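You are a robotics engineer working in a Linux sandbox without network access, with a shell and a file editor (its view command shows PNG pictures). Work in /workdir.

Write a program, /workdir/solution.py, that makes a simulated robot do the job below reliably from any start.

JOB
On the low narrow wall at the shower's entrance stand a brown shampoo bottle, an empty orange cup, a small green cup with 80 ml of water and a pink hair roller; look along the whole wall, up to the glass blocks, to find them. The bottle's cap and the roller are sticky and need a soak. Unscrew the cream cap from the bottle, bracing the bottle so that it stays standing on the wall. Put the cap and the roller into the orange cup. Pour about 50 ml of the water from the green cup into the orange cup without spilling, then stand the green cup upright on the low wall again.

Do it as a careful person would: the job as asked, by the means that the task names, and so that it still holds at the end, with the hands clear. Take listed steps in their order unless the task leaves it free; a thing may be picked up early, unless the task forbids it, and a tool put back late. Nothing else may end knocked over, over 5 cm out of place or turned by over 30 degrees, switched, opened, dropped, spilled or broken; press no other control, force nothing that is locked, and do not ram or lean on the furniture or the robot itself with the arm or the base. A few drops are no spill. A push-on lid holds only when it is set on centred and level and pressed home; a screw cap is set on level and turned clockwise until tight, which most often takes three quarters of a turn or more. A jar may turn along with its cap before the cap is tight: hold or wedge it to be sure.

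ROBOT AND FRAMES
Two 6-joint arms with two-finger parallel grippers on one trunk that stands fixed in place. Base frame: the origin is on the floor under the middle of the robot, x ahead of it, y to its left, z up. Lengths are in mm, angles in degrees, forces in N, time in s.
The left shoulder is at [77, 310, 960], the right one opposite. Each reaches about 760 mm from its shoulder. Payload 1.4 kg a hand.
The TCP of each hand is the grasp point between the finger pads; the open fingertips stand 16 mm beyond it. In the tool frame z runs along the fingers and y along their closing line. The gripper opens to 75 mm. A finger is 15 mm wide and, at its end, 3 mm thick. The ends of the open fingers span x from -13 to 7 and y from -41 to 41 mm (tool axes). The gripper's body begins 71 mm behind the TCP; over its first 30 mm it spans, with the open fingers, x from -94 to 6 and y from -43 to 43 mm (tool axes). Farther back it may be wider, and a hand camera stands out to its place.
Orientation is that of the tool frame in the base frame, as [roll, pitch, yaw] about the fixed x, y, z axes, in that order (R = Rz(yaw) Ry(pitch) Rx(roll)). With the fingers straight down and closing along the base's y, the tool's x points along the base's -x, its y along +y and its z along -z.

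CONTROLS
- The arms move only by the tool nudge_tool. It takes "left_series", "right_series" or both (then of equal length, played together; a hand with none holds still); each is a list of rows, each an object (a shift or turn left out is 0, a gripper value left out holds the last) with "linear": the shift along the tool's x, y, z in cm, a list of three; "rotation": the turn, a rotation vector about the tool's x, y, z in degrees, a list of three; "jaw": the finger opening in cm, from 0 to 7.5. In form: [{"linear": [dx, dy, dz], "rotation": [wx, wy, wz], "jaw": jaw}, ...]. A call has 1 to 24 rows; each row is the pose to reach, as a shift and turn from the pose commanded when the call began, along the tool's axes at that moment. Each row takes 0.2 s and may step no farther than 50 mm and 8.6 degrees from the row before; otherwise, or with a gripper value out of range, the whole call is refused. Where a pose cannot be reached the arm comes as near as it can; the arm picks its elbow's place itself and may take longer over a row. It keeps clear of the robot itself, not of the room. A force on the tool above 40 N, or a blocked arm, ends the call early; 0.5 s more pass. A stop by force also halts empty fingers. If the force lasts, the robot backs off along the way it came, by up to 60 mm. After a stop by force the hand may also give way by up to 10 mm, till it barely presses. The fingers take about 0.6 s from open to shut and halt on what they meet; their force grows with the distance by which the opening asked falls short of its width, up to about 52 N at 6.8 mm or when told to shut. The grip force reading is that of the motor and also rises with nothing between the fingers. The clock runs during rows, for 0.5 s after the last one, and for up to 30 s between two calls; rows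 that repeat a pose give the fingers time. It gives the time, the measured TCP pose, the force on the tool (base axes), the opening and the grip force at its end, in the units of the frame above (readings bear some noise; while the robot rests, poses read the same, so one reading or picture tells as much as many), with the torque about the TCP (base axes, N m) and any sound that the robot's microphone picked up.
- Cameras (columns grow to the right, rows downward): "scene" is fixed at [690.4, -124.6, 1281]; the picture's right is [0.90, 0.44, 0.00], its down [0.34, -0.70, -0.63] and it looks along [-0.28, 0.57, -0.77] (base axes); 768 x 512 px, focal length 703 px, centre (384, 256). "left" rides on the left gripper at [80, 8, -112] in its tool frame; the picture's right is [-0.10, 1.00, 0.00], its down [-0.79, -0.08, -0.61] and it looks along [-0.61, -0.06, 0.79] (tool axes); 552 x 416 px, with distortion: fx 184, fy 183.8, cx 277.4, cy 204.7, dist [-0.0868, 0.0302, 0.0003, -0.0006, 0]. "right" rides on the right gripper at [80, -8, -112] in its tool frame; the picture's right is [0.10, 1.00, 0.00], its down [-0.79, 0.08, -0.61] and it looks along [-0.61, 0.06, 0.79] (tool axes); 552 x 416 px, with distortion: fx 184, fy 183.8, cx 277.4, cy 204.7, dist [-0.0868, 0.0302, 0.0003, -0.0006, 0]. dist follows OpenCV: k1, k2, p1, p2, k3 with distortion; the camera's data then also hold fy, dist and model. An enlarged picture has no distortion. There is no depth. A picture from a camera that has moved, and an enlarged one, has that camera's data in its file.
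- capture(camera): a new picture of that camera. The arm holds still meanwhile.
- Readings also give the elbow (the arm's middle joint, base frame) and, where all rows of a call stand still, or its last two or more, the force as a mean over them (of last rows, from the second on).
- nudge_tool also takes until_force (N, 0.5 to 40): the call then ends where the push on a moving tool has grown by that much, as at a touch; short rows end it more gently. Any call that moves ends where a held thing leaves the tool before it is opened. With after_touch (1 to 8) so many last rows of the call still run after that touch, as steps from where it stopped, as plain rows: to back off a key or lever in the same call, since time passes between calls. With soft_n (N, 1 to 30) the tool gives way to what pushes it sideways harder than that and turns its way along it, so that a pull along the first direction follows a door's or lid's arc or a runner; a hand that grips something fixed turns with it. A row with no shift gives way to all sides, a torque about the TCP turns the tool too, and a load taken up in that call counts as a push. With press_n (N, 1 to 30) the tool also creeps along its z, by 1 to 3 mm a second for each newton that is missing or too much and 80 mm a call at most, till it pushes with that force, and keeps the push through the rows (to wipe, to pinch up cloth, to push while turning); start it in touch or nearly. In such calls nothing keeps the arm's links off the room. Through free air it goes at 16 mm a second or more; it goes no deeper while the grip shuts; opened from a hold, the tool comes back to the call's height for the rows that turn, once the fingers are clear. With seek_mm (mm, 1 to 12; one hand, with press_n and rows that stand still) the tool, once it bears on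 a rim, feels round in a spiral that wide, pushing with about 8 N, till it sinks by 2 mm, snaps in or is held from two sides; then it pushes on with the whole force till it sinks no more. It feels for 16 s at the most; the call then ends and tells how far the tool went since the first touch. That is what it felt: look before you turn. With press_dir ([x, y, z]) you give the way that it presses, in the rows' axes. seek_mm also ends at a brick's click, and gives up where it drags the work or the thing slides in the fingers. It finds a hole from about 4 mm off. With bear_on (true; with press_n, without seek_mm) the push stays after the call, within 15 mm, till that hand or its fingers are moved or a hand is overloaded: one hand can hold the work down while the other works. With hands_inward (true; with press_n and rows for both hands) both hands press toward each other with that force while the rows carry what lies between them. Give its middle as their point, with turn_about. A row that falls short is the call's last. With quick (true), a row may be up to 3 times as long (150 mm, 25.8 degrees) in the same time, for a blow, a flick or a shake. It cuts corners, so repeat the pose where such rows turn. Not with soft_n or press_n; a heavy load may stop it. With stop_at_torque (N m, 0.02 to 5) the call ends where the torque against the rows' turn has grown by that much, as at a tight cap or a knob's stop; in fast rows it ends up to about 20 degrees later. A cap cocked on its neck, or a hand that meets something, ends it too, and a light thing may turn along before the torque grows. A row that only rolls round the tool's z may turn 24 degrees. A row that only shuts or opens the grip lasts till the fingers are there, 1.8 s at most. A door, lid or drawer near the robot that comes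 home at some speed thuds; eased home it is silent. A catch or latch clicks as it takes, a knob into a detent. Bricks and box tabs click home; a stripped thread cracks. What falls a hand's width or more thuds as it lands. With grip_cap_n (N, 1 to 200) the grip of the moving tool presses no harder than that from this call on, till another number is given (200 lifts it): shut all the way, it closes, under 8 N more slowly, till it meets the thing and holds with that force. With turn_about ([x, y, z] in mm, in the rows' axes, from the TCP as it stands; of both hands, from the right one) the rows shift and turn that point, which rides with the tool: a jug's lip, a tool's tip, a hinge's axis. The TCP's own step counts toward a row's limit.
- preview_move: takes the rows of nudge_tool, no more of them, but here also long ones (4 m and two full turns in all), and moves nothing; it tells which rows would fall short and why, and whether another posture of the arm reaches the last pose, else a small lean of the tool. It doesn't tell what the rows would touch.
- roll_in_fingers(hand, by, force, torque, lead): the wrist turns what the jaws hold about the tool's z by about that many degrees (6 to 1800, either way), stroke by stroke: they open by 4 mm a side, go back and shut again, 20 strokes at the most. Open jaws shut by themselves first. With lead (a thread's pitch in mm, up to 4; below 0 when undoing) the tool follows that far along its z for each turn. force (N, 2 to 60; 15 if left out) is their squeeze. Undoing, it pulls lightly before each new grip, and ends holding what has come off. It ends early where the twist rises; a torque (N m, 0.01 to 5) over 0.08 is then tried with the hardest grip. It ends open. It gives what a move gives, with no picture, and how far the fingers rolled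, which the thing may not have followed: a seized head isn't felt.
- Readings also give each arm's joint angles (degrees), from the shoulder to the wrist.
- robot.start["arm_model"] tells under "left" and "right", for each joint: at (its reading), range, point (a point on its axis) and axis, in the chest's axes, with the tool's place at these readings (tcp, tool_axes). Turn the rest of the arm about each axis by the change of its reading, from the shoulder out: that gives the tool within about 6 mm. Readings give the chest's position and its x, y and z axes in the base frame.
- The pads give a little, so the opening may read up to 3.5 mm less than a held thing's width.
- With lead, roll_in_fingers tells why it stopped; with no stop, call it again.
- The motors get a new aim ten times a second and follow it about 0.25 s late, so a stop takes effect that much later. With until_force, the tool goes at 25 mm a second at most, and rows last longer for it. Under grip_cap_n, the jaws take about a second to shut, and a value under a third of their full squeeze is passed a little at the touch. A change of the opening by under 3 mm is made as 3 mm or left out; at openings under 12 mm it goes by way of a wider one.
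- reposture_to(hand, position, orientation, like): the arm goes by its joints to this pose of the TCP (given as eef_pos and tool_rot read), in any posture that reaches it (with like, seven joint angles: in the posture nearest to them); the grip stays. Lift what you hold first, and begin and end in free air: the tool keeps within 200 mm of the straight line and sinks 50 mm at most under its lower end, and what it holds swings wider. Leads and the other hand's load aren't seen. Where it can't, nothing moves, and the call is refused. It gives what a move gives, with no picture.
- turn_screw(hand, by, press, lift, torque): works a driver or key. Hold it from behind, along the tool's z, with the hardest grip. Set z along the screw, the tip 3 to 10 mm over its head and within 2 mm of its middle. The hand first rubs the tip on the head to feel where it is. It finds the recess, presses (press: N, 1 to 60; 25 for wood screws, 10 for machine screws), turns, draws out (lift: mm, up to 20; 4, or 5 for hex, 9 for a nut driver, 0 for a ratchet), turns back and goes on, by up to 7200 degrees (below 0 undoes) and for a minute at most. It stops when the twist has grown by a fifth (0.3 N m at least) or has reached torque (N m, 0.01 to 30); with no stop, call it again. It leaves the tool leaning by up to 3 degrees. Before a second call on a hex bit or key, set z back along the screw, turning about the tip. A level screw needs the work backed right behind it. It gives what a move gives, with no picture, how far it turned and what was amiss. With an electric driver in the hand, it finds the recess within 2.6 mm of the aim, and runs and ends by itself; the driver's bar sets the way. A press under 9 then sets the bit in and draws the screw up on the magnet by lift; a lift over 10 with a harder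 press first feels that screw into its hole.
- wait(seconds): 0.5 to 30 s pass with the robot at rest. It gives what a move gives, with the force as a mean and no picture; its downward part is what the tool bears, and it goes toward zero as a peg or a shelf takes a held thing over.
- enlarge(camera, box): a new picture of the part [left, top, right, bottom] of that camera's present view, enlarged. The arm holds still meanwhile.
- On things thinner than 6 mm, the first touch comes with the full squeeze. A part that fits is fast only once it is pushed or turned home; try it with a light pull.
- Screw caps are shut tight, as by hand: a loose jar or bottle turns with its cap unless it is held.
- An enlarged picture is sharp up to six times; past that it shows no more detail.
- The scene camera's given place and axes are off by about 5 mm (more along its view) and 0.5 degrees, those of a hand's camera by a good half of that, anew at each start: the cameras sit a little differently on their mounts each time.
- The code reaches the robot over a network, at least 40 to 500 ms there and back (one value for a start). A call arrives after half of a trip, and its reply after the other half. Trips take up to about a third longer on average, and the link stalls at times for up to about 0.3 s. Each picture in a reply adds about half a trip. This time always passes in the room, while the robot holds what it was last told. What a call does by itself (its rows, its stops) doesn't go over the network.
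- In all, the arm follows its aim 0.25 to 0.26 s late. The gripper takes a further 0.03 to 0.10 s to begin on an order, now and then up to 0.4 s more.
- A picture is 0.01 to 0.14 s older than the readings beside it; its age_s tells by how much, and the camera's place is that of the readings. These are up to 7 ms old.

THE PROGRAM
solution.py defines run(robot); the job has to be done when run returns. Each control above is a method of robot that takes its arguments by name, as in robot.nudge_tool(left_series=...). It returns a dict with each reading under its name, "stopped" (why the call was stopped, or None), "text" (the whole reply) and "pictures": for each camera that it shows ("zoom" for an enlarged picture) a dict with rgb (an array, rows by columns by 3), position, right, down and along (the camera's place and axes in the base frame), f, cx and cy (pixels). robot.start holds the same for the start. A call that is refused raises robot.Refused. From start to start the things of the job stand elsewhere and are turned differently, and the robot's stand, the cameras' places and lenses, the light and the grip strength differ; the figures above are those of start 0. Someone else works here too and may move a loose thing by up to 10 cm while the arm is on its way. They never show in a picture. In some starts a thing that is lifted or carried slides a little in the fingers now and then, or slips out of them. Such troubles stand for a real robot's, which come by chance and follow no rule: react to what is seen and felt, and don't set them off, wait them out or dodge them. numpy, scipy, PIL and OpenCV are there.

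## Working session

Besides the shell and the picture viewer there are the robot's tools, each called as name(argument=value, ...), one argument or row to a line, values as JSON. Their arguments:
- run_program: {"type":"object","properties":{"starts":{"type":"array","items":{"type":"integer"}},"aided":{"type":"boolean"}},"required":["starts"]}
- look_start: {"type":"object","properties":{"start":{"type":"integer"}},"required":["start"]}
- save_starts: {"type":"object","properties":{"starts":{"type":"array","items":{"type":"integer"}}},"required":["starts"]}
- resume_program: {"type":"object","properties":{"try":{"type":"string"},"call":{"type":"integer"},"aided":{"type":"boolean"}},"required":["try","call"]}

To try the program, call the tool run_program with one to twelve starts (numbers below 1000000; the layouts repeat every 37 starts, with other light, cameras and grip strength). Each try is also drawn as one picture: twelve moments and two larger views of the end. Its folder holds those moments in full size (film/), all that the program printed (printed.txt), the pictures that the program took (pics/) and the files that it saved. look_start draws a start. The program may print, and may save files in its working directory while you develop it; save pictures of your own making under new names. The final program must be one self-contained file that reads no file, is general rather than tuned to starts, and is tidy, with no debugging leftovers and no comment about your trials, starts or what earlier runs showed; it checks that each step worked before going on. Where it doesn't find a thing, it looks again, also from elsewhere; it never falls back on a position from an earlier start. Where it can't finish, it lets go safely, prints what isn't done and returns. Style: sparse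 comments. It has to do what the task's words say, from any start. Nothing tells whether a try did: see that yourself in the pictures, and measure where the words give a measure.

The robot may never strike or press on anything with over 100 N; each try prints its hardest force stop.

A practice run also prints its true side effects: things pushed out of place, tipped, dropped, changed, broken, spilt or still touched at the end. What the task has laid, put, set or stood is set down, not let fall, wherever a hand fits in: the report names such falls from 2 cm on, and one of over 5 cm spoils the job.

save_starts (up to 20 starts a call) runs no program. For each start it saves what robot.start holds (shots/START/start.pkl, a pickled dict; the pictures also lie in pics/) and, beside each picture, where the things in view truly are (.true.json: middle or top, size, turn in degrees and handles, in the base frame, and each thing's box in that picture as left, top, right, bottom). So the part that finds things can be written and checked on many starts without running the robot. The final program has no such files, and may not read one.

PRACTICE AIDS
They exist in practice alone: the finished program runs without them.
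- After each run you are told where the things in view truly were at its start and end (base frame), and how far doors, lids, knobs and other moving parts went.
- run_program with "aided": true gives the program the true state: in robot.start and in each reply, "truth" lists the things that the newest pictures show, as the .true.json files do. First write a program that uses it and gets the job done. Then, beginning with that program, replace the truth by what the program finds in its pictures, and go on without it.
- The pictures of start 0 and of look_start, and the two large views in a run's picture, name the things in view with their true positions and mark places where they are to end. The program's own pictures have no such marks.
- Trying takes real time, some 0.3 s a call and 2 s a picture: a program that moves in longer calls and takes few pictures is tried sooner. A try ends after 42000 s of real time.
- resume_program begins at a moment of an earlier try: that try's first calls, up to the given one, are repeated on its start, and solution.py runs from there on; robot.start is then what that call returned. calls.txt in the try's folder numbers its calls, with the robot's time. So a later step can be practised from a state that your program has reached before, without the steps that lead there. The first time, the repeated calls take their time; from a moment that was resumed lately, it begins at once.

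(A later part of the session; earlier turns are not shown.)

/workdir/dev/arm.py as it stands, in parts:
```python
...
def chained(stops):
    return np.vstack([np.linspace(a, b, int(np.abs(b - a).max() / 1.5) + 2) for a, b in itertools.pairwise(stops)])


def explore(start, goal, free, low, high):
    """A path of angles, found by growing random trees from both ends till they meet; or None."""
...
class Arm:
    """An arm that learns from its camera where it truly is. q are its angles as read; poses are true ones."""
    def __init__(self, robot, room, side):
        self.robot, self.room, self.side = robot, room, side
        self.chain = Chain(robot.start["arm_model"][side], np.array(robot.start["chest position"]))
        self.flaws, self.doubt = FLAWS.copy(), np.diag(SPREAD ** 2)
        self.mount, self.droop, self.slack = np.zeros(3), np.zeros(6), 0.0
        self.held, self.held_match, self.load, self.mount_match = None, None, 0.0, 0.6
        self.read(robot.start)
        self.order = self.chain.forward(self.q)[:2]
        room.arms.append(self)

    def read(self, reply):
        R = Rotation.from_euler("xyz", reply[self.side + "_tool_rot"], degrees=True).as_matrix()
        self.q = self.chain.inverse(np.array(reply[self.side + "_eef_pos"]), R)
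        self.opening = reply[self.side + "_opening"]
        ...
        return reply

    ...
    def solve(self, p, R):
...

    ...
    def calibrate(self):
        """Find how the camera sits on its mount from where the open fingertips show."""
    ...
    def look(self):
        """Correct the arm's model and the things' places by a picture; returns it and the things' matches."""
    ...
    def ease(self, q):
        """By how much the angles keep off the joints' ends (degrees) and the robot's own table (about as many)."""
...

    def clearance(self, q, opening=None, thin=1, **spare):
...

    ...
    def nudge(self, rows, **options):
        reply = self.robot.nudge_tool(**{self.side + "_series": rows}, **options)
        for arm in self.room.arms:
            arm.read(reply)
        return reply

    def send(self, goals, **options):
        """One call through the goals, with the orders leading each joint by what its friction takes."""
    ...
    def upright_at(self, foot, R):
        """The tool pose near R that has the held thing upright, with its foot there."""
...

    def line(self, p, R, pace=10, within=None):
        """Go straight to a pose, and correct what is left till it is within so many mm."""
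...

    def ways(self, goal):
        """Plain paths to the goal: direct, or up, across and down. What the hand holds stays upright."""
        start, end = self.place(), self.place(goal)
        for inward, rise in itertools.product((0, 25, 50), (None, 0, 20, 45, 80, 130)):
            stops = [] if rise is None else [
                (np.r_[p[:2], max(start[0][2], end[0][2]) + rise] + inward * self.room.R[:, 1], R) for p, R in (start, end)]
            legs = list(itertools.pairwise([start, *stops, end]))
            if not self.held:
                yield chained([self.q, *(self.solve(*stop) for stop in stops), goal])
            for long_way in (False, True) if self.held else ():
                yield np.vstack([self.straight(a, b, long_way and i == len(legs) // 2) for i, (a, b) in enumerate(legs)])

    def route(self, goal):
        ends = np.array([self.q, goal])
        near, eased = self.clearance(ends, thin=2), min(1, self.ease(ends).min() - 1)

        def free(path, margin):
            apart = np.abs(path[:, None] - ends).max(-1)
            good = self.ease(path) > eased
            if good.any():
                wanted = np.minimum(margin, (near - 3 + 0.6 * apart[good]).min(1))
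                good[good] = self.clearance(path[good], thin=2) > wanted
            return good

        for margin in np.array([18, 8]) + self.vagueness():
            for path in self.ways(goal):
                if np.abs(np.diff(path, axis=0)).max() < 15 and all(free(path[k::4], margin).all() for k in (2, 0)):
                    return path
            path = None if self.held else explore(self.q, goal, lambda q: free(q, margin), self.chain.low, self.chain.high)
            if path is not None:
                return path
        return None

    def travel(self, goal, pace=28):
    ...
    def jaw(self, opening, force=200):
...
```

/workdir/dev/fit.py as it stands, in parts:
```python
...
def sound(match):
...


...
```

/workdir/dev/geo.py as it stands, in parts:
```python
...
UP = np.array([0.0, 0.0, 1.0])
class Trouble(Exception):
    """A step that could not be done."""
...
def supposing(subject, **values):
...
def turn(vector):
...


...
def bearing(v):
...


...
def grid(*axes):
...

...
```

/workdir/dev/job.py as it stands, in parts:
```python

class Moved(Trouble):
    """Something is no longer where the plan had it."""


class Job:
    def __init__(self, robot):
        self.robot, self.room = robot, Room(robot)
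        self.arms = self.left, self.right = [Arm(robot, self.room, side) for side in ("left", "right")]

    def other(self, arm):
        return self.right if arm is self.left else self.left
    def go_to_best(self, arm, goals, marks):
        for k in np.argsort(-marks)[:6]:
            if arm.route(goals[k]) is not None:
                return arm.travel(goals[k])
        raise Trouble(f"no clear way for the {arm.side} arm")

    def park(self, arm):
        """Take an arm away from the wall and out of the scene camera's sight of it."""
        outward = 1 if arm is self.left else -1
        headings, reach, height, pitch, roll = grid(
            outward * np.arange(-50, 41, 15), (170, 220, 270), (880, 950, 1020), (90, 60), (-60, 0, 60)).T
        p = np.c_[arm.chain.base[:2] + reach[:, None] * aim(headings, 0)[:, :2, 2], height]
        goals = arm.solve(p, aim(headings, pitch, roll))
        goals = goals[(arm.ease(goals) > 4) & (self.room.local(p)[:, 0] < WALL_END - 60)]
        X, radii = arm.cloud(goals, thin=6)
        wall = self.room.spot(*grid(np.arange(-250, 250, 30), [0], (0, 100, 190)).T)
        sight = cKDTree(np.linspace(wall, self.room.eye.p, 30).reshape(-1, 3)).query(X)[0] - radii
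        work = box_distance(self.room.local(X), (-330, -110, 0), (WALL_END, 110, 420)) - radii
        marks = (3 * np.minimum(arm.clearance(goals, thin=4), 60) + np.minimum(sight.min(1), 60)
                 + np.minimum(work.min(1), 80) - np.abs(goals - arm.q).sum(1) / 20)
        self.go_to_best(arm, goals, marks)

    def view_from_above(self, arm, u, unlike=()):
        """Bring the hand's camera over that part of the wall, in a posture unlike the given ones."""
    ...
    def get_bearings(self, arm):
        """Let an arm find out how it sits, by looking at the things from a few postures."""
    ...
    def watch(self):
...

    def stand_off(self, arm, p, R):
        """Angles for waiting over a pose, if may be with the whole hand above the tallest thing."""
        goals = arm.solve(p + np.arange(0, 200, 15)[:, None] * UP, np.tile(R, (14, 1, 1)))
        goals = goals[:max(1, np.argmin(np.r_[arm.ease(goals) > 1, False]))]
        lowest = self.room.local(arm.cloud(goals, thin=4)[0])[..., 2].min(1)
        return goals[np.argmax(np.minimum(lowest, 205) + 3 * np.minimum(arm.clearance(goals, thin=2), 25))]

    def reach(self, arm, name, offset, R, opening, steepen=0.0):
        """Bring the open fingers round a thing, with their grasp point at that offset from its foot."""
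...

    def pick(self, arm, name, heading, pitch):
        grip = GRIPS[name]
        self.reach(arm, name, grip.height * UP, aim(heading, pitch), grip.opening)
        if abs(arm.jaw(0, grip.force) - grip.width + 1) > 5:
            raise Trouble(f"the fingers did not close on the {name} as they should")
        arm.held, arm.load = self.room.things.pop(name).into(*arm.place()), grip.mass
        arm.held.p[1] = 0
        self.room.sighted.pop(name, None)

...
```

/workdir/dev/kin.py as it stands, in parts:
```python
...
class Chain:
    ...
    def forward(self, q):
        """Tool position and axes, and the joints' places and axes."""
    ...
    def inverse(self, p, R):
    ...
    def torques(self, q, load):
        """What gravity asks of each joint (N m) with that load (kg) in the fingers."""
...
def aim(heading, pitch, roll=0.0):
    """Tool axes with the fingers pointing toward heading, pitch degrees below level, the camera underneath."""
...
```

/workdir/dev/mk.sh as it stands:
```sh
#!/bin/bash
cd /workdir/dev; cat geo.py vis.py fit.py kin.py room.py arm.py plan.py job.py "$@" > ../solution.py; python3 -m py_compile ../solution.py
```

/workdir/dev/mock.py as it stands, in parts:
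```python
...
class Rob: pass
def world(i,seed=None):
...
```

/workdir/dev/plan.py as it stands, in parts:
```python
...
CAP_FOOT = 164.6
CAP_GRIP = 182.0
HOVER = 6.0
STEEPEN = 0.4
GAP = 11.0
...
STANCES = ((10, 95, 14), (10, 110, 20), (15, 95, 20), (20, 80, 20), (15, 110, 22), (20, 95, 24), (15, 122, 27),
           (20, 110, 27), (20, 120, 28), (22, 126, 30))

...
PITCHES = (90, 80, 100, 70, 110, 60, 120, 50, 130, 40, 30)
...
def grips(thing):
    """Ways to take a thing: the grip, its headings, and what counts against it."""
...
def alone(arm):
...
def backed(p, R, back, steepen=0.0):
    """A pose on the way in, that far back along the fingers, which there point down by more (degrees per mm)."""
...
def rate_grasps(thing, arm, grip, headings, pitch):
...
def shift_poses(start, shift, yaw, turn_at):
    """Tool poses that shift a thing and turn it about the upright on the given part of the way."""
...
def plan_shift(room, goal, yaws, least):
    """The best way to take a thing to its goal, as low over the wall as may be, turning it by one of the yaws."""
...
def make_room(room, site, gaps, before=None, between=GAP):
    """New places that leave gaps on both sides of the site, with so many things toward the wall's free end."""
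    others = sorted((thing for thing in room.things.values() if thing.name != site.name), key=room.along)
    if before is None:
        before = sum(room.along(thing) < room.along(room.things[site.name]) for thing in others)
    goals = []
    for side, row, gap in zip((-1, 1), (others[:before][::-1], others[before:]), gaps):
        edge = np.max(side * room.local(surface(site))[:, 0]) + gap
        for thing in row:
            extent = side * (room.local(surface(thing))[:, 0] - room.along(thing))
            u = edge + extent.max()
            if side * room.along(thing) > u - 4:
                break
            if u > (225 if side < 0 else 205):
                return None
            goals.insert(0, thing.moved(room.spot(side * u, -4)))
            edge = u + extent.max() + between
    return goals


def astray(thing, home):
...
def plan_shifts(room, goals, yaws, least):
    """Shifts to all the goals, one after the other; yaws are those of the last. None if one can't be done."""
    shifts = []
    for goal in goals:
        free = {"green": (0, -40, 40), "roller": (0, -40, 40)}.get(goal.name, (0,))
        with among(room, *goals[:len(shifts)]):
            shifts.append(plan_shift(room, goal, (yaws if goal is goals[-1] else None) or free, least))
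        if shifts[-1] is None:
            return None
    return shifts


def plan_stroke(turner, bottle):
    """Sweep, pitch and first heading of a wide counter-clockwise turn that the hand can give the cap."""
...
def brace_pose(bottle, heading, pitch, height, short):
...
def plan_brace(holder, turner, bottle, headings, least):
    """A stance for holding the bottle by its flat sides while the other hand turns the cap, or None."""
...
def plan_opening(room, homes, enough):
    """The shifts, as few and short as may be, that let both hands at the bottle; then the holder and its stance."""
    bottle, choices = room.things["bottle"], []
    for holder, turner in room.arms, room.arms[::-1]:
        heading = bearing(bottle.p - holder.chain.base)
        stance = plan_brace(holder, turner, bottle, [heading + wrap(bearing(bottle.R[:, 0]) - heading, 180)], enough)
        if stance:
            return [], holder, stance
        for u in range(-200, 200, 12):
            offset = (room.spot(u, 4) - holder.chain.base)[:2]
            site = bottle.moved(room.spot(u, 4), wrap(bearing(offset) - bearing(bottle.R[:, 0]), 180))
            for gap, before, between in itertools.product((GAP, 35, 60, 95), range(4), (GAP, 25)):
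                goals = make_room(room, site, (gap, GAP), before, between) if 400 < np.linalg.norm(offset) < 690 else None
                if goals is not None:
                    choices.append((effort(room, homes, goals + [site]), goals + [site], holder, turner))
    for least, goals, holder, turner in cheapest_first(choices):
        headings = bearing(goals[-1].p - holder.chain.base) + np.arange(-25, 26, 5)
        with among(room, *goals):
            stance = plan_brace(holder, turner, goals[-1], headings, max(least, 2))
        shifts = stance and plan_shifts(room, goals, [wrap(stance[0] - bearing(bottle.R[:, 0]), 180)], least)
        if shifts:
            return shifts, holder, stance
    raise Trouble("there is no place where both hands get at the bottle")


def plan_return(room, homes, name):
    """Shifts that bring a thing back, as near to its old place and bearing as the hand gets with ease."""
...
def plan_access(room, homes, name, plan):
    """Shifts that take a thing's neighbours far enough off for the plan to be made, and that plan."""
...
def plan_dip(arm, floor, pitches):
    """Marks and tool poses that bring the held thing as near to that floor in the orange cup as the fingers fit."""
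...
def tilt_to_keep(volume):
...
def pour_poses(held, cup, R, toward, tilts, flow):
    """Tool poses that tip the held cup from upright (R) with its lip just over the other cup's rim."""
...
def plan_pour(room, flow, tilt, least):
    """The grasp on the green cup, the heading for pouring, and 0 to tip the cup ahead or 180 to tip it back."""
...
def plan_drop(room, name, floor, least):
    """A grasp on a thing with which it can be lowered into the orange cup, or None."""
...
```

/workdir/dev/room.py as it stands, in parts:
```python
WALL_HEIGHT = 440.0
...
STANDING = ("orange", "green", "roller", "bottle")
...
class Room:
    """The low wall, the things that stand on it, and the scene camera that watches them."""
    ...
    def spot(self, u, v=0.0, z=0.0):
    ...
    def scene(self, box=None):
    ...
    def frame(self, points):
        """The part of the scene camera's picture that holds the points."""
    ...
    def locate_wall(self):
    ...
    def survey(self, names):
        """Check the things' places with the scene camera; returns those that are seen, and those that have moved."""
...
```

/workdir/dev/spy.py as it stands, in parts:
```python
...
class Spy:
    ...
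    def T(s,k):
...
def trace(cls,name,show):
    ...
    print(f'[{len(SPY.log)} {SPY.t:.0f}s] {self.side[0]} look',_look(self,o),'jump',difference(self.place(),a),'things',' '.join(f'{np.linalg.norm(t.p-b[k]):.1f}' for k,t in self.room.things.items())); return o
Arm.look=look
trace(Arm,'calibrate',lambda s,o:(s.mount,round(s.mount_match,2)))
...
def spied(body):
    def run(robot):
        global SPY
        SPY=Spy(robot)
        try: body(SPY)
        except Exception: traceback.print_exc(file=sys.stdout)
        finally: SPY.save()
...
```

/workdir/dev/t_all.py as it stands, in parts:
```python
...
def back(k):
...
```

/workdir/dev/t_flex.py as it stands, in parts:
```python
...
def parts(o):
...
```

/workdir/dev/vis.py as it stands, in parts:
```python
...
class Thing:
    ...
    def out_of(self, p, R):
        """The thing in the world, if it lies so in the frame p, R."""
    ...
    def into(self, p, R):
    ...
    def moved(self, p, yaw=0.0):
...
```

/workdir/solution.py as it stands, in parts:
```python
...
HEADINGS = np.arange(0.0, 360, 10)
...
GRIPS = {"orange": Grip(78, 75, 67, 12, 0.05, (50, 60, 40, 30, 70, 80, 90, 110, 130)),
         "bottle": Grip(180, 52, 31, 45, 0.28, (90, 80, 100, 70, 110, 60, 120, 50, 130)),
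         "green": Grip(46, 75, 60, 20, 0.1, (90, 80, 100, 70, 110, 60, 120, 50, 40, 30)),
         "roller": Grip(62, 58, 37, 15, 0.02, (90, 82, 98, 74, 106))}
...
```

```bash
cd /workdir/dev; python3 - <<'EOF'
s=open('plan.py').read()
s=s.replace("room.spot(side * u, -4)","room.spot(side * u, -8)").replace("room.spot(u, 4)","room.spot(u, 10)").replace("(22, 126, 30))","(22, 126, 30), (25, 130, 31), (28, 134, 32))")
open('plan.py','w').write(s)
EOF
cat > t33.py <<'EOF'
from mock import *
room,L,Rr=world(33,0); b=room.things['bottle']
for arm in L,Rr:
  for grip,hs,_ in grips(b):
    h,p=grid(hs,PITCHES).T
    R=aim(h,p); P=b.p+grip.height*UP
    q=arm.solve(np.broadcast_to(P,R.shape[:-1]),R); e=arm.ease(q)
    with alone(arm): c=arm.clearance(q,grip.opening,bottle=14)
    m=rate_grasps(b,arm,grip,h,p)
    k=np.argsort(-np.minimum(2*(e-3),c-3))[:4]
    print(arm.side,grip.width,np.c_[h,p,e,c,m][k].round().tolist())
EOF
python3 t33.py; (timeout 270 python3 t_all.py $(seq 0 2 36) > /tmp/a0.txt 2>&1 & timeout 270 python3 t_all.py $(seq 1 2 31) 35 > /tmp/a1.txt 2>&1; wait); cat /tmp/a0.txt /tmp/a1.txt | sort -n | grep -E "TROUBLE|LIFT|NODIP|!|m[0-4];|m-|Error"; cat /tmp/a0.txt /tmp/a1.txt | awk '{n=gsub(";",";"); c[n]++; t+=$NF} END{for(k in c) print k,c[k]; print t}';  cat /tmp/a0.txt /tmp/a1.txt | grep -o "BRACE . [-0-9]* [0-9]* [0-9]*" | awk '{print $2,$4,$5}' | sort | uniq -c
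```

```text
left 31 [[220.0, 130.0, 17.0, 17.0, 16.0], [40.0, 30.0, 22.0, 16.0, 15.0], [50.0, 30.0, 18.0, 16.0, 14.0], [40.0, 40.0, 23.0, 12.0, 11.0]]
left 41 [[46.0, 30.0, 13.0, 17.0, 15.0], [46.0, 40.0, 17.0, 13.0, 12.0], [-134.0, 120.0, 11.0, -1.0, -1.0], [46.0, 50.0, 18.0, -4.0, -1.0]]
left 68 [[-44.0, 30.0, 21.0, -25.0, -1.0], [-44.0, 40.0, 23.0, -25.0, -1.0], [-44.0, 50.0, 23.0, -25.0, -1.0], [-44.0, 60.0, 23.0, -25.0, -1.0]]
right 31 [[40.0, 30.0, 22.0, 16.0, 15.0], [50.0, 30.0, 22.0, 16.0, 14.0], [40.0, 40.0, 22.0, 12.0, 11.0], [30.0, 30.0, 22.0, 11.0, 10.0]]
right 41 [[46.0, 30.0, 17.0, 17.0, 16.0], [46.0, 40.0, 18.0, 13.0, 12.0], [46.0, 50.0, 16.0, -4.0, -1.0], [46.0, 60.0, -11.0, -11.0, -1.0]]
right 68 [[-44.0, 70.0, -12.0, 16.0, -1.0], [-44.0, 60.0, -12.0, 15.0, -1.0], [-44.0, 80.0, -12.0, 21.0, -1.0], [136.0, 90.0, -12.0, 18.0, -1.0]]
0 g-15>-6 l58/0/70 m18; r-197>-223 l37/240/90 m20; o-127>-159 l66/250/90 m16; b210>-80 l31/40/40 LIFT m6; BRACE r 60 28 134  b-80>195 l68/-30/30 LIFT m-5; ROL l37/230/90 POUR l58/70/70 70 0 20s
1 o-104>-111 l66/60/90 m17; g-12>-22 l58/300/70 m3; b86>100 l31/10/90 m20; BRACE r 79 28 134  ROL l37/220/90 POUR l58/40/90 40 180 5s
3 g11>-9 l58/90/90 m20; b191>64 l31/270/130 m18; BRACE r 75 28 134  b64>191 l41/75/40 m4; ROL l37/230/90 POUR l58/40/90 40 180 3s
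4 r-136>-212 r37/300/90 m20; o-40>-134 l66/220/90 m16; g46>-45 l58/300/80 m3; b121>112 l31/0/90 m18; BRACE r 73 22 126  b112>121 l41/253/90 m16; ROL r37/300/90 POUR l58/30/100 30 180 g-45>35 l58/270/80 m11; o-134>-40 l66/50/90 m16; 126s
17 o-61>-50 l66/250/90 m16; b177>-128 l31/30/50 LIFT m18; BRACE r 45 22 126  b-128>177 l41/45/40 LIFT m15; ROL l37/0/90 POUR l58/310/30 310 0 26s
34 b209>124 l31/250/130 m8; BRACE r 76 15 122  b124>194 l68/346/120 m-1; ROL r37/300/90 POUR l58/20/90 20 180 5s
35 g80>51 l58/350/90 m19; b189>124 l31/300/130 m15; BRACE r 61 20 120  b124>189 l68/-29/120 m4; ROL l37/50/90 POUR l58/30/90 30 180 8s
1 4
2 7
3 12
4 7
5 1
6 1
7 4
292
      1 l 15 95
      1 r 15 122
      1 r 20 110
      1 r 20 120
      3 r 20 80
      4 r 22 126
      2 r 25 130
     23 r 28 134
```

```bash
cd /workdir/dev; cat > t33.py <<'EOF'
from mock import *
for i in 33,4:
  room,L,Rr=world(i,0); b=room.things['bottle']; print(i,Rr.flaws[12:15],L.flaws[12:15])
  for holder,turner in (L,Rr),(Rr,L):
    out=[]
    for u in range(-20,200,12):
        site=b.moved(room.spot(u,10)); hs=bearing(site.p-holder.chain.base)+np.arange(-25,26,5)
        with supposing(room,things={'bottle':site}):
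            st=[plan_brace(holder,turner,site,hs,l) for l in (7,3.5,2)]
        if any(st): out.append(f"{u}:"+'/'.join(f'{s[0]:.0f},{s[1]:.0f}' if s else '-' for s in st))
    print(holder.side,*out)
  g=room.things['green']
  for u in (80,50,20): 
    s=plan_shift(room,g.moved(room.spot(u,-8)),(0,-40,40),0.5); print(u,s and (s.mark,s.grasp.arm.side,s.grasp[2:]))
EOF
python3 t33.py
```

```text
33 [ 9.8  5.3 -0.5] [ 12.2 -10.2   0.8]
left -20:-75,20/-75,20/-75,20 -8:-74,20/-74,20/-74,20 4:-72,20/-72,20/-72,20 16:-71,20/-71,20/-71,20 28:-70,20/-70,20/-70,20 40:-68,20/-68,20/-68,20 52:-67,20/-67,20/-67,20 64:-66,20/-66,20/-66,20 76:-64,20/-64,20/-64,20 88:-63,20/-63,20/-63,20 100:-62,20/-62,20/-62,20 112:-10,20/-10,20/-10,20 124:-9,20/-9,20/-9,20
right 88:10,20/10,20/10,20 100:60,20/60,20/60,20 112:61,20/61,20/61,20 124:51,20/51,20/51,20 136:61,15/61,15/61,15 148:56,15/56,15/56,15 160:-/61,10/61,10 172:-/62,10/62,10
80 (np.float64(2.186634587014484), 'right', (np.float64(340.0), np.float64(60.0)))
50 None
20 None
4 [-4.1  1.5 -4.5] [ 3.8  3.6 -4.5]
left
right -20:81,20/81,20/81,20 -8:81,20/81,20/81,20 4:82,20/82,15/82,15 16:83,20/83,20/83,20 28:79,15/84,15/84,15 40:74,15/74,15/74,15 52:85,15/85,15/85,15 64:85,20/85,20/85,20 76:86,15/86,15/86,15 88:82,15/82,15/82,15 100:82,20/82,20/82,20 112:83,20/83,20/83,20 124:73,22/83,22/83,22
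80 None
50 None
20 None
```

```bash
cd /workdir/dev; cat > t33.py <<'EOF'
from mock import *
for i in 33,4:
  room,L,Rr=world(i,0); b=room.things['green']
  for arm in L,Rr:
    grip=GRIPS['green']
    h,p=grid(HEADINGS,PITCHES).T
    R=aim(h,p); P=b.p+grip.height*UP
    q=arm.solve(np.broadcast_to(P,R.shape[:-1]),R); e=arm.ease(q)
    with alone(arm): 
        c=arm.clearance(q,grip.opening,green=14)
        cs=[arm.clearance(q,grip.opening,green=99,**{k:99 for k in ('bottle','orange','wall','glass') if k!=n}) for n in ('bottle','orange','wall','glass')]
    m=rate_grasps(b,arm,grip,h,p)
    k=np.argsort(-np.minimum(2*(e-3),c-3))[:7]
    print(i,arm.side); print(np.c_[h,p,e,c,m,np.array(cs).T][k].round().astype(int))
EOF
python3 t33.py
```

```text
33 left
[[340  60  10   8   6   8  12  29  53]
 [330  60  11   8   5   8  12  29  60]
 [330  40  11   8   5   8   8  31  68]
 [330  50  13   7   5   8   7  30  63]
 [330  30   8   7   5   8   7  32  72]
 [350  60   9   7   4   7  15  29  50]
 [280  60   6   7  -1   7  22  29  55]]
33 right
[[ 70  60  12  18  16  22  18  29  55]
 [ 80  60  10  13  10  18  13  29  51]
 [340  60   7   8   6   8  12  29  53]
 [ 60  50  14   8   6  38   8  30  55]
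 [ 70  50  13   7   4  44   7  30  71]
 [ 90  60   6   7   5   7  11  29  49]
 [350  60  10   7   4   7  15  29  50]]
4 left
[[ 70  60  13   1  -1   1   8  29  55]
 [ 70  50   5   0  -1  19   0  30  46]
 [ 60  50  17   0  -1  11   0  30  71]
 [ 10  30   4   0  -1   4   0  32  99]
 [300  80  22   0  -1   9   0  29  84]
 [310  90  21   0  -1  14   0  30  65]
 [200 120   2   0  -1  13   0  29  99]]
4 right
[[80 50  2  5 -1 25  5 25 25]
 [70 50  1  0 -1 19  0 30 46]
 [70 40  2 -1 -1 38 -1 31 44]
 [80 40  3 -1 -1 15 -1 15 15]
 [60 40  0  0 -1 31  0 31 71]
 [80 30  0 -1 -1 16 -1 10 16]
 [60 50  0  0 -1 11  0 30 71]]
```

```bash
cd /workdir/dev; python3 - <<'EOF'
s=open('plan.py').read()
s=s.replace("range(4), (GAP, 25))","range(4), (GAP, 25, 60))").replace('{"green": (0, -40, 40), "roller": (0, -40, 40)}','{"green": (0, -40, 40, -80, 80), "roller": (0, -40, 40)}')
open('plan.py','w').write(s)
s=open('arm.py').read()
s=s.replace('''        reply = self.robot.nudge_tool(**{self.side + "_series": rows}, **options)
        for arm in self.room.arms:
            arm.read(reply)
        return reply
''','''        reply = self.robot.nudge_tool(**{self.side + "_series": rows}, **options)
        for arm in self.room.arms:
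            arm.read(reply)
        self.parked = False
        return reply
''')
s=s.replace("self.held, self.held_match, self.load, self.mount_match = None, None, 0.0, 0.6","self.held, self.held_match, self.load, self.mount_match, self.parked = None, None, 0.0, 0.6, False")
s=s.replace('''            if not self.held:
                yield chained([self.q, *(self.solve(*stop) for stop in stops), goal])
            for long_way in (False, True) if self.held else ():
''','''            if not self.keeps_upright():
                yield chained([self.q, *(self.solve(*stop) for stop in stops), goal])
            for long_way in (False, True) if self.keeps_upright() else ():
''')
s=s.replace('''            path = None if self.held else explore(self.q, goal, lambda q: free(q, margin), self.chain.low, self.chain.high)
            if path is not None:
                return path
''','''            if not self.keeps_upright():
                path = explore(self.q, goal, lambda q: free(q, margin), self.chain.low, self.chain.high)
                if path is not None:
                    return path
''')
s=s.replace('''    def ways(self, goal):''','''    def keeps_upright(self):
        return self.held is not None and self.held.name not in ("cap", "roller")

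    def ways(self, goal):''')
open('arm.py','w').write(s)
s=open('job.py').read()
s=s.replace('''        self.arms = self.left, self.right = [Arm(robot, self.room, side) for side in ("left", "right")]
''','''        self.arms = self.left, self.right = [Arm(robot, self.room, side) for side in ("left", "right")]
        self.homes, self.full = {}, None
''')
s=s.replace('''        outward = 1 if arm is self.left else -1
''','''        if arm.parked:
            return
        outward = 1 if arm is self.left else -1
''')
s=s.replace('''np.abs(goals - arm.q).sum(1) / 20)
        self.go_to_best(arm, goals, marks)
''','''np.abs(goals - arm.q).sum(1) / 20)
        self.go_to_best(arm, goals, marks)
        arm.parked = True
''')
a=s.index("    def pick(")
s=s[:a]+'''    def pick(self, name, grasp):
        arm, grip, heading, pitch = grasp
        self.park(self.other(arm))
        self.reach(arm, name, grip.height * UP, aim(heading, pitch), grip.opening)
        if abs(arm.jaw(0, grip.force) - grip.width + 1) > 5:
            raise Trouble(f"the fingers did not close on the {name} as they should")
        arm.held, arm.load = self.room.things.pop(name).into(*arm.place()), grip.mass
        arm.held.p[1] = 0
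        self.room.sighted.pop(name, None)
        arm.rise(HOVER, pace=3, within=1.5)
        arm.look()

    def let_go(self, arm, opening):
        arm.jaw(opening)
        arm.held, arm.load, arm.droop = None, 0.0, np.zeros(6)

    def set_down(self, arm, foot, R, opening):
        """Stand the held thing on the wall from just above, and draw the hand back."""
        for _ in range(2):
            arm.look()
            arm.line(*arm.upright_at(foot + HOVER * UP, R), pace=8, within=1.5)
        arm.line(*arm.upright_at(foot - 2 * UP, R), pace=3)
        thing = arm.held.out_of(*arm.place())
        self.room.things[thing.name] = Thing(thing.name, np.r_[thing.p[:2], WALL_HEIGHT],
                                             turn(bearing(thing.R[:, 0]) * UP), thing.parts)
        self.let_go(arm, opening)
        arm.line(*backed(*arm.place(), 55))
        matches = arm.look()[1]
        if thing.name not in self.room.survey([thing.name])[0] and not sound(matches[thing.name]):
            raise Moved(f"the {thing.name} does not show where it was set down")

    def shift(self, shifts):
        for _, grasp, goal, yaw, lift, turn_at in shifts:
            arm = grasp.arm
            self.pick(goal.name, grasp)
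            if lift > HOVER:
                arm.rise(lift - HOVER)
            way = (goal.p - arm.held.out_of(*arm.place()).p) * [1, 1, 0]
            arm.sweep(*shift_poses(arm.place(), way, yaw, turn_at), pace=10)
            self.set_down(arm, goal.p, aim(grasp.heading + yaw, grasp.pitch), grasp.grip.opening)

    def start(self):
        if not self.room.locate_wall():
            raise Trouble("the wall is not in sight")
        self.room.survey(STANDING)
        for arm in self.right, self.left:
            arm.calibrate()
            arm.look()
            self.park(arm)
        self.room.things, self.room.sighted = {}, {}
        self.room.survey(STANDING)
        for arm in self.right, self.left:
            self.park(self.other(arm))
            self.get_bearings(arm)
        self.homes = {name: self.room.things[name] for name in ("bottle", "orange")}

    def brace(self, holder, stance):
        bottle = self.room.things["bottle"]
        p, R = brace_pose(bottle, *stance)
        self.park(self.other(holder))
        self.reach(holder, "bottle", p - bottle.p, R, 62, STEEPEN)
        if not 30 < holder.jaw(0, 30) < 47:
            raise Trouble("the fingers did not close on the bottle's flat sides")
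        holder.rise(-PRESS, pace=3)

    def unscrew(self, turner, holder):
        """Turn the cap stroke by stroke, with a light pull after each, till it comes away."""
        sweep, pitch, first = plan_stroke(turner, self.room.things["bottle"])
        if sweep < 20:
            raise Trouble("there is no room to turn the cap")
        self.reach(turner, "bottle", CAP_GRIP * UP, aim(first, pitch), 44)
        p, turns = turner.place()[0], aim(first + np.linspace(0, sweep, 13), pitch)
        height = lambda: turner.place()[0][2] - holder.place()[0][2]
        for _ in range(1100 // sweep):
            if abs(turner.jaw(0, 40) - 30) > 4:
                raise Trouble("the fingers did not close on the cap")
            low, bottle = height(), self.room.things["bottle"]
            cap = Thing("cap", np.r_[bottle.p[:2], p[2] - CAP_GRIP + CAP_FOOT]).into(*turner.place())
            turner.sweep(p + np.linspace(0, 2.5, 13)[:, None] * UP, turns, pace=20)
            for pull in 9, 18:
                turner.line(p + pull * UP, turns[-1], pace=3)
                print('   pull',pull,height()-low,turner.opening,self.robot.T('bottle'),self.robot.T('cap'))
                if height() - low < pull - 4:
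                    break
            else:
                turner.held, bottle.parts = cap, bottle.parts[:1]
                turner.held.p[1] = 0
                return
            turner.line(p + UP, turns[-1], pace=3)
            self.let_go(turner, 42)
            p = p + sweep / 130 * UP
            turner.sweep(np.tile(p, (13, 1)), turns[::-1], pace=25)
            turner.line(p, turns[0], within=1.2)
        raise Trouble("the cap does not come off")

    def open_bottle(self):
        for enough in 4, 0.3, 0.3:
            shifts, holder, stance = plan_opening(self.room, self.homes, enough)
            if not shifts:
                break
            self.shift(shifts)
        turner = self.other(holder)
        self.brace(holder, stance)
        self.unscrew(turner, holder)
        turner.travel(self.stand_off(turner, *turner.place(), 270), pace=15)
        turner.look()
        holder.rise(PRESS, pace=3)
        self.let_go(holder, 62)
        holder.line(*backed(*holder.place(), 55, STEEPEN))

    def put_in(self, arm, floor, pitches):
        """Lower what the hand holds into the orange cup, as deep as the fingers fit, and let it go."""
        self.park(self.other(arm))
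        self.watch()
        cup = self.room.things["orange"]
        plans = plan_dip(arm, floor, pitches)
        goals = np.array([arm.solve(p + rise * UP, R) for _, p, R, rise in plans]).reshape(-1, 6)
        marks = np.array([plan[0] for plan in plans]) - np.abs(goals - arm.q).sum(1) / 100
        _, p, R, rise = plans[self.go_to_best(arm, goals, marks)]
        self.watch()
        for k in 1, 0.5, 0:
            arm.look()
            arm.line(p + self.room.things["orange"].p - cup.p + k * rise * UP, R, pace=8, within=1)
        print('   dip',arm.held.out_of(*arm.place()).p,self.robot.T(arm.held.name))
        self.let_go(arm, arm.opening + 6)
        arm.rise(rise)
        arm.look()

    def soak_cap(self):
        arm = next(arm for arm in self.arms if arm.held)
        self.put_in(arm, 2, (90, 80, 70, 60, 50, 100))

    def soak_roller(self):
        shifts, grasp = plan_access(self.room, self.homes, "roller", lambda least: plan_drop(self.room, "roller", 24, least))
        self.shift(shifts)
        self.pick("roller", grasp)
        self.put_in(grasp.arm, 24, [grasp.pitch])

    def put_back(self, name):
        if astray(self.room.things[name], self.homes[name]):
            self.shift(plan_return(self.room, self.homes, name))

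    def measure(self):
        for arm in self.arms:
            self.park(arm)
        self.room.scene(self.room.frame(self.room.things["green"].p + grid((-36, 36), (-36, 36), (0, 62))))
        return 80

    def pour(self):
        self.full = self.measure()
        flow, tilt = tilt_to_keep(self.full), tilt_to_keep(self.full - 50)
        shifts, (grasp, heading, way) = plan_access(self.room, self.homes, "green", lambda least: plan_pour(self.room, flow, tilt, least))
        self.shift(shifts)
        arm, place = grasp.arm, self.room.things["green"].p
        self.pick("green", grasp)

        def poses(*tilts):
            R = arm.upright_at(place, aim(heading, grasp.pitch))[1]
            return pour_poses(arm.held, self.room.things["orange"], R, aim(heading + way, 0)[:, 2], np.linspace(*tilts, 12), flow)

        arm.travel(arm.solve(*poses(0, 0))[0], pace=12)
        self.watch()
        for a, b, pace in (0, flow - 8, 10), (flow - 8, tilt - 8, 3), (tilt - 8, tilt, 2):
            arm.look()
            arm.sweep(*poses(a, b), pace=pace)
            self.room.scene(self.room.frame(self.room.things["orange"].p + grid((-70, 70), (-70, 70), (40, 170))))
            print('   pour',b,self.robot.T('green'))
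        self.robot.wait(seconds=3)
        arm.look()
        arm.sweep(*poses(tilt, 0), pace=10)
        R = aim(grasp.heading, grasp.pitch)
        arm.travel(arm.solve(*arm.upright_at(place + 20 * UP, R)), pace=12)
        self.set_down(arm, place, R, grasp.grip.opening)
        self.measure()
'''
s=s.replace("                return arm.travel(goals[k])\n","                arm.travel(goals[k])\n                return k\n")
s=s.replace("def stand_off(self, arm, p, R):","def stand_off(self, arm, p, R, height=205):").replace("np.minimum(lowest, 205)","np.minimum(lowest, height)")
s=s.replace("class Moved(Trouble):","PRESS = 9.0\n\n\nclass Moved(Trouble):")
open('job.py','w').write(s)
s=open('arm.py').read()
s=s.replace('''    def keeps_upright(''','''    def rise(self, height, **options):
        p, R = self.place()
        self.line(p + height * UP, R, **options)

    def keeps_upright(''')
open('arm.py','w').write(s)
EOF
cat > e8.py <<'EOF'
G=lambda g:f'{g.arm.side[0]}{g.grip.width}/{g.heading:.0f}/{g.pitch:.0f}'
trace(Job,'pick',lambda s,o,n,g:f'{n} {G(g)} {SPY.T(n)}')
trace(Job,'set_down',lambda s,o,*a:' '.join(str(SPY.T(n)) for n in s.room.things))
trace(Job,'brace',lambda s,o,h,st:f'{np.round(st)} {SPY.T("bottle")}')
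@spied
def run(robot):
    job=Job(robot); job.start(); job.open_bottle(); job.soak_cap(); job.put_back('bottle'); job.soak_roller(); job.pour(); job.put_back('orange'); job.put_back('bottle')
    for a in job.arms: job.park(a)
    print('DONE')
EOF
sed -i "s/^Arm.look=look/Arm.look=look\nimport builtins\n_OUT=open('trace.txt','w')\ndef print(*a,**k): builtins.print(*a,file=_OUT,flush=True)/; s/except Exception: traceback.print_exc(file=sys.stdout)/except Exception: print(traceback.format_exc()); builtins.print(traceback.format_exc()[-500:])/" spy.py; ./mk.sh spy.py e8.py
```

```text
(no output)
```

run_program(
  starts=[3],
  aided=true,
)

```text
start 3: the program ran to its end; ended at 186 s after 127 calls; force stops 0; side effects: shampoo ledge was pushed out of place; shampoo ledge is still touched; picture: runs/012_start3/film.png
truly, at the start (base frame, mm): shampoo bottle middle [345.0, 421.0, 521.0], turned 70.0 degrees; shampoo bottle cap middle [345.0, 421.0, 615.0], turned 70.0 degrees; rinsing cup middle [346.0, 88.0, 488.0], turned -92.0 degrees; heated roller middle [350.0, 9.0, 470.0], turned 0.0 degrees; dosing cup middle [334.0, 241.0, 470.0], turned 86.0 degrees; shower ledge top [350.0, 230.0, 440.0], turned 0.0 degrees
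truly, at the end (base frame, mm): shampoo bottle middle [348.0, 299.0, 521.0], turned 80.0 degrees; shampoo bottle cap middle [348.0, 299.0, 615.0], turned 80.0 degrees; rinsing cup middle [346.0, 88.0, 488.0], turned -92.0 degrees; heated roller middle [350.0, 9.0, 470.0], turned 0.0 degrees; dosing cup middle [358.0, 216.0, 470.0], turned 87.0 degrees; shower ledge top [350.0, 230.0, 440.0], turned 0.0 degrees
 1654, in run
    job=Job(robot); job.start(); job.open_bottle(); job.soak_cap(); job.put_back('bottle'); job.soak_roller(); job.pour(); job.put_back('orange'); job.put_back('bottle')
                                 ~~~~~~~~~~~~~~~^^
  File "solution.py", line 1526, in open_bottle
    self.unscrew(turner, holder)
    ~~~~~~~~~~~~^^^^^^^^^^^^^^^^
  File "solution.py", line 1492, in unscrew
    raise Trouble("there is no room to turn the cap")
<run_path>.Trouble: there is no room to turn the cap
```

```bash
cd /workdir/runs/012_start3; grep -E "pick|set_down|brace|!!" trace.txt | cut -c1-220; tail -32 trace.txt | head -22 | cut -c1-190; ls film
```

```text
[52 80s cpu1.5]  pick green l58/90/90 green[333, 241, 476] y86 t0
[63 93s cpu0.6]  set_down orange[346, 88, 488] y-92 t0 roller[350, 9, 470] y0 t0 bottle[345, 421, 521] y70 t0 green[358, 216, 470] y87 t0
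[89 130s cpu1.4]  pick bottle l31/270/130 bottle[344, 418, 525] y70 t1
[100 146s cpu0.7]  set_down orange[346, 88, 488] y-92 t0 roller[350, 9, 470] y0 t0 green[358, 216, 470] y87 t0 bottle[344, 294, 521] y80 t0
[127 186s cpu2.2]  brace [ 84.  28. 134.  32.] bottle[348, 299, 521] y80 t0
[101 152s cpu0.0] l travel q [-28. -19. 117.  53.   3.  55.] err [0.04, 0.02, -0.28, 0.05, -0.05, -0.15]
[102 153s cpu0.0] r jaw (62,) 61.9
[104 161s cpu0.4] r travel q [ 61.  76.  63.  -0.  15. -19.] err [0.23, -0.04, 0.04, 0.27, 0.08, -0.14]
[105 161s cpu0.2]  survey unseen  moved 
[106 161s] r look o0.00/0 r0.00/0 g0.98/48 b0.72/75 vague 1.8 jump [-0.7  0.9 -1.   0.   0.2 -0.2] things 0.0 0.0 1.0 0.3
[107 163s cpu0.0] r travel q [ 61.  84.  58.  -3.  15. -20.] err [0.07, 0.13, -0.09, -0.31, -0.05, -0.04]
[108 163s cpu0.2]  survey unseen  moved 
[112 168s cpu0.0] r line [329.7 222.2 616.1] miss [-0.3 -0.4 -1.  -0.2 -0.2 -0.2] F [-0.9 -1.2 -0.4]
[113 168s] r look o0.00/0 r0.00/0 g0.82/61 b0.75/80 vague 1.5 jump [-0.5 -0.3 -1.  -0.1  0.   0.1] things 0.0 0.0 0.4 0.7
[117 174s cpu0.0] r line [331.8 238.2 589.4] miss [ 0.5 -0.2 -0.2  0.1 -0.  -0.1] F [ 1.4  4.3 -2.3]
[118 174s] r look o0.00/0 r0.00/0 g0.92/44 b0.62/69 vague 1.3 jump [ 0.3  0.2 -0.4  0.  -0.  -0. ] things 0.0 0.0 0.5 0.6
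[121 179s cpu0.0] r line [333.4 258.1 574. ] miss [ 1.   0.   0.2  0.1 -0.1 -0.1] F [-3.  -4.7  3.9]
[122 179s] r look o0.00/0 r0.00/0 g0.93/26 b0.53/59 vague 1.3 jump [-0.1  0.2  0.5  0.1  0.  -0. ] things 0.0 0.0 0.0 0.0
[123 179s cpu0.2]  survey unseen  moved 
[125 182s cpu0.0] r line [333.4 258.1 574. ] miss [ 0.6  0.1  0.2 -0.   0.  -0.1] F [-1.2 -0.6  0.5]
[126 184s cpu0.0] r jaw (0, 30) 37.2
[127 186s cpu0.0] r line [333.9 258.3 565.3] miss [ 1.1  5.3  7.4  0.9 -0.5  0.1] F [-3.8 -8.6  9.4]
[127 186s cpu2.2]  brace [ 84.  28. 134.  32.] bottle[348, 299, 521] y80 t0
Traceback (most recent call last):
  File "solution.py", line 1644, in run
    try: body(SPY)
         ~~~~^^^^^
00_0s.png
01_5s.png
02_32s.png
03_47s.png
04_59s.png
05_75s.png
06_86s.png
07_110s.png
08_122s.png
09_137s.png
10_166s.png
11_186s.png
```

View /workdir/runs/012_start3/film/11_186s.png

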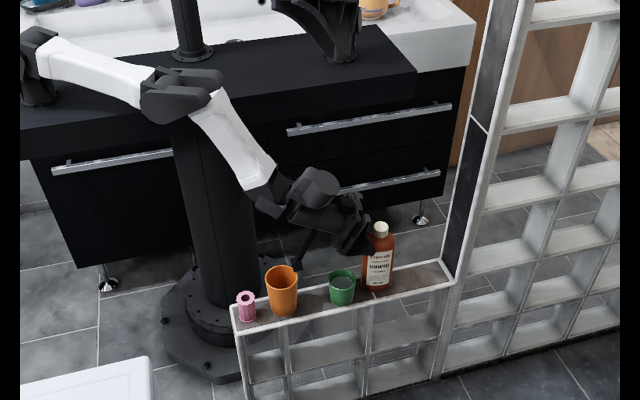

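```bash
cd /workdir/dev; cat > t_k.py <<'EOF'
from mock import *
import glob
for f in ['../runs/011_start29/log.pkl','../runs/012_start3/log.pkl']:
    start,log=pickle.load(open(f,'rb')); r=Rob(); r.start=start; room=Room(r)
    for side in 'left','right':
        a=Arm(r,room,side); p0,R0=a.order; D=[];T=[];G=[]
        for name,kw,o in log:
            if name=='nudge_tool' and side+'_series' in kw:
                row=kw[side+'_series'][-1]
                p0,R0=p0+R0@np.array(row.get('linear',[0,0,0]))*10,R0@turn(row.get('rotation',[0,0,0]))
                a.read(o); p,R,places,axes=a.chain.forward(a.q)
                F=np.array(o[side+'_contact_force']); M=np.array(o[side+'_ft_torque'])
                tau=(np.cross(axes,(p-places)/1000)@F+axes@M)
                D.append(a.chain.inverse(p0,R0)-a.q); T.append(tau); G.append(a.chain.torques(a.q,0))
        D,T,G=map(np.array,(D,T,G)); print(side,len(D))
        for j in range(6):
            A=np.c_[T[:,j],G[:,j],np.ones(len(D))]; c=np.linalg.lstsq(A,D[:,j],rcond=None)[0]
            print('  ',j,[f'{x:.3f}' for x in c],f'res {np.std(A@c-D[:,j]):.3f} sd {np.std(D[:,j]):.3f} tau {np.std(T[:,j]):.3f}')
EOF
python3 t_k.py
```

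```text
left 67
   0 ['-0.315', '0.000', '0.008'] res 0.146 sd 0.163 tau 0.230
   1 ['-0.497', '-0.009', '-0.069'] res 0.679 sd 0.732 tau 0.552
   2 ['-0.272', '-0.010', '-0.018'] res 0.209 sd 0.310 tau 0.837
   3 ['-0.045', '0.408', '0.060'] res 0.367 sd 0.374 tau 0.550
   4 ['1.379', '8.245', '0.113'] res 0.505 sd 0.625 tau 0.159
   5 ['-0.367', '0.895', '-0.001'] res 0.322 sd 0.323 tau 0.073
right 19
   0 ['-0.306', '0.000', '-0.042'] res 0.156 sd 0.194 tau 0.378
   1 ['-0.469', '0.020', '-0.201'] res 0.400 sd 0.566 tau 0.825
   2 ['-0.276', '0.027', '-0.114'] res 0.303 sd 0.345 tau 0.589
   3 ['0.640', '0.236', '-0.497'] res 0.407 sd 0.479 tau 0.386
   4 ['-0.219', '2.960', '-0.067'] res 0.272 sd 0.284 tau 0.141
   5 ['-2.859', '-45.437', '-0.035'] res 0.237 sd 0.351 tau 0.061
left 60
   0 ['-0.245', '0.000', '0.046'] res 0.159 sd 0.172 tau 0.261
   1 ['-0.876', '0.029', '-0.193'] res 0.410 sd 0.648 tau 0.582
   2 ['-0.333', '0.056', '-0.080'] res 0.205 sd 0.258 tau 0.398
   3 ['-0.348', '-0.890', '0.080'] res 0.400 sd 0.490 tau 0.264
   4 ['0.964', '1.905', '0.031'] res 0.554 sd 0.714 tau 0.253
   5 ['-1.664', '-24.224', '0.098'] res 0.282 sd 0.309 tau 0.046
right 23
   0 ['-0.182', '0.000', '-0.025'] res 0.137 sd 0.147 tau 0.296
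   1 ['-0.465', '0.030', '-0.354'] res 0.578 sd 0.680 tau 0.752
   2 ['-0.342', '-0.239', '1.070'] res 0.411 sd 0.501 tau 0.751
   3 ['-0.247', '-0.205', '0.183'] res 0.507 sd 0.534 tau 0.557
   4 ['-0.241', '-1.519', '0.127'] res 0.215 sd 0.223 tau 0.191
   5 ['-0.386', '20.498', '0.053'] res 0.240 sd 0.246 tau 0.087
```

```bash
cd /workdir/dev; ls ../runs; cat > t_k.py <<'EOF'
from mock import *
np.set_printoptions(precision=2)
def go(f,side,lo):
    start,log=pickle.load(open(f,'rb')); r=Rob(); r.start=start; room=Room(r)
    a=Arm(r,room,side); p0,R0=a.order
    for n,(name,kw,o) in enumerate(log):
        if name=='nudge_tool' and side+'_series' in kw:
            row=kw[side+'_series'][-1]
            p0,R0=p0+R0@np.array(row.get('linear',[0,0,0]))*10,R0@turn(row.get('rotation',[0,0,0]))
            a.read(o); p,R,places,axes=a.chain.forward(a.q)
            F=np.array(o[side+'_contact_force']); M=np.array(o[side+'_ft_torque'])
            tau=(np.cross(axes,(p-places)/1000)@F+axes@M)
            if np.linalg.norm(F)>lo: print(n,F,M,'gap',a.chain.inverse(p0,R0)-a.q,'tau',tau)
go('../runs/012_start3/log.pkl','right',6)
import glob
go(glob.glob('../runs/010*/log.pkl')[0],'left',12)
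EOF
python3 t_k.py | head -20
```

```text
003_start1
004_start17
005_start1
006_start1
006_start17
006_start18
006_start29
006_start8
007_start36
008_start1
009_start1
010_start29
011_start29
012_start3
4 [2.7 4.6 2.8] [ 0.01 -0.02 -0.02] gap [-0.28 -0.31  0.11  0.48  0.3  -0.07] tau [ 0.21 -0.46 -1.71 -1.2  -0.33  0.24]
103 [-3.  -5.3  3. ] [-0.05  0.07 -0.07] gap [ 0.09  0.83 -0.46 -0.69  0.22 -0.11] tau [ 0.14  0.09  1.25  0.97 -0.17  0.2 ]
106 [-2.5 -6.   4.9] [-0.05  0.04 -0.02] gap [ 0.13  0.7  -0.37 -0.38 -0.22 -0.21] tau [-0.27 -0.66  0.81  0.79 -0.11  0.12]
113 [-3.5 -4.   4.1] [-0.04 -0.01 -0.01] gap [-0.17  0.8  -0.19 -1.05  0.42  0.6 ] tau [ 0.86 -0.56  0.54  0.29 -0.42  0.12]
114 [-3.7 -4.5  5.4] [-0.08 -0.05 -0.02] gap [-0.17  0.73 -0.23 -0.35  0.26  0.54] tau [ 0.81 -1.15  0.28  0.16 -0.42  0.1 ]
118 [-2.2 -4.3  4.8] [-0.02  0.01 -0.02] gap [ 0.03  0.95 -0.6  -0.4   0.37  0.48] tau [ 0.08 -1.14 -0.06 -0.19 -0.27  0.09]
119 [-2.7 -4.6  4.5] [-0.01 -0.04 -0.02] gap [-0.16  0.83 -0.7   0.34  0.19 -0.03] tau [ 0.28 -0.8   0.18 -0.1  -0.32  0.06]
120 [-3.  -4.7  3.9] [ 0.06 -0.02 -0.02] gap [-0.14 -0.34 -0.6   0.39 -0.16  0.  ] tau [ 0.42 -0.4   0.41 -0.   -0.37  0.1 ]
126 [-3.8 -8.6  9.4] [0.02 0.07 0.01] gap [-0.17  1.47 -0.41  0.85 -0.2  -0.16] tau [-0.15 -2.34 -0.33 -0.47 -0.52  0.17]
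```

```bash
cd /workdir/dev; sed -i "/^go('..\/runs\/012/d; s/010\*/009*/" t_k.py; python3 t_k.py | head -14;  sed -i "s/009\*/008*/" t_k.py; python3 t_k.py | head -8
```

```text
58 [-2.2  1.3 14.6] [-0.28 -0.13  0.03] gap [ 0.08  3.07 -0.06 -2.68 -0.31 -0.02] tau [ 0.34 -3.36  0.32  1.2  -0.14 -0.06]
59 [-0.4  0.1 13.7] [-0.25 -0.3  -0.12] gap [ 0.37  2.88  0.23 -3.61  0.   -0.53] tau [-0.11 -3.92 -0.68  0.62  0.08  0.11]
60 [-2.8 -0.7 13.9] [-0.08 -0.33 -0.15] gap [ 0.58  2.82  0.34 -3.92  1.   -0.36] tau [-0.46 -3.18  0.39  1.21  0.26  0.09]
61 [-1.1 -2.1 12.4] [-0.04 -0.22 -0.04] gap [ 0.6   2.8   0.57 -3.76  2.11 -0.58] tau [-0.7  -3.3  -0.29  0.78  0.59 -0.06]
62 [ 1.9 -1.5 12.9] [ 0.09 -0.31 -0.15] gap [ 0.73  2.78  0.77 -3.38  2.7  -0.38] tau [-0.51 -4.54 -1.78 -0.02  0.48  0.05]
72 [-4.7  0.1 21.4] [-0.2  -0.44 -0.11] gap [ 0.13  4.13  0.06 -6.03  0.27  0.18] tau [-0.25 -4.81  0.76  1.9  -0.11 -0.05]
73 [-4.5 -1.5 19.6] [-0.07 -0.44 -0.16] gap [ 1.12  4.07  0.22 -5.95  0.64 -0.05] tau [-0.79 -4.48  0.63  1.77  0.23 -0.01]
74 [-3.3 -2.8 21.1] [ 0.02 -0.57 -0.08] gap [ 0.81  3.99  0.64 -5.84  1.89  0.01] tau [-1.06 -5.52 -0.21  1.44  0.58 -0.09]
75 [-1.3 -2.5 19.1] [ 0.14 -0.44 -0.16] gap [ 0.71  3.95  1.03 -5.51  2.91 -0.51] tau [-0.98 -5.53 -0.92  0.95  0.61  0.03]
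76 [-1.1 -3.5 21.5] [ 0.2  -0.53 -0.11] gap [ 0.87  4.04  0.88 -4.47  3.25 -0.05] tau [-1.24 -6.45 -1.3   0.8   0.99 -0.03]
85 [-4.1  2.3 33.8] [-0.73 -0.75 -0.04] gap [-0.1   6.66  0.79 -8.93 -1.74 -0.11] tau [ 0.53 -8.89 -0.41  2.24 -0.4  -0.  ]
86 [-3.7  0.1 32.9] [-0.47 -1.02 -0.19] gap [ 0.46  6.67  0.73 -9.44 -1.   -1.18] tau [-0.29 -9.06 -0.85  1.98  0.    0.11]
87 [-1.6 -1.8 32.1] [ 0.16 -0.8  -0.27] gap [ 0.86  6.73  0.71 -9.16  0.31 -0.85] tau [-0.87 -9.36 -1.6   1.71  0.12  0.13]
88 [-1.2 -2.4 30.2] [ 0.41 -0.72 -0.19] gap [ 1.03  6.61  1.18 -8.73  1.72 -0.24] tau [-0.97 -9.   -1.74  1.47  0.42  0.04]
```

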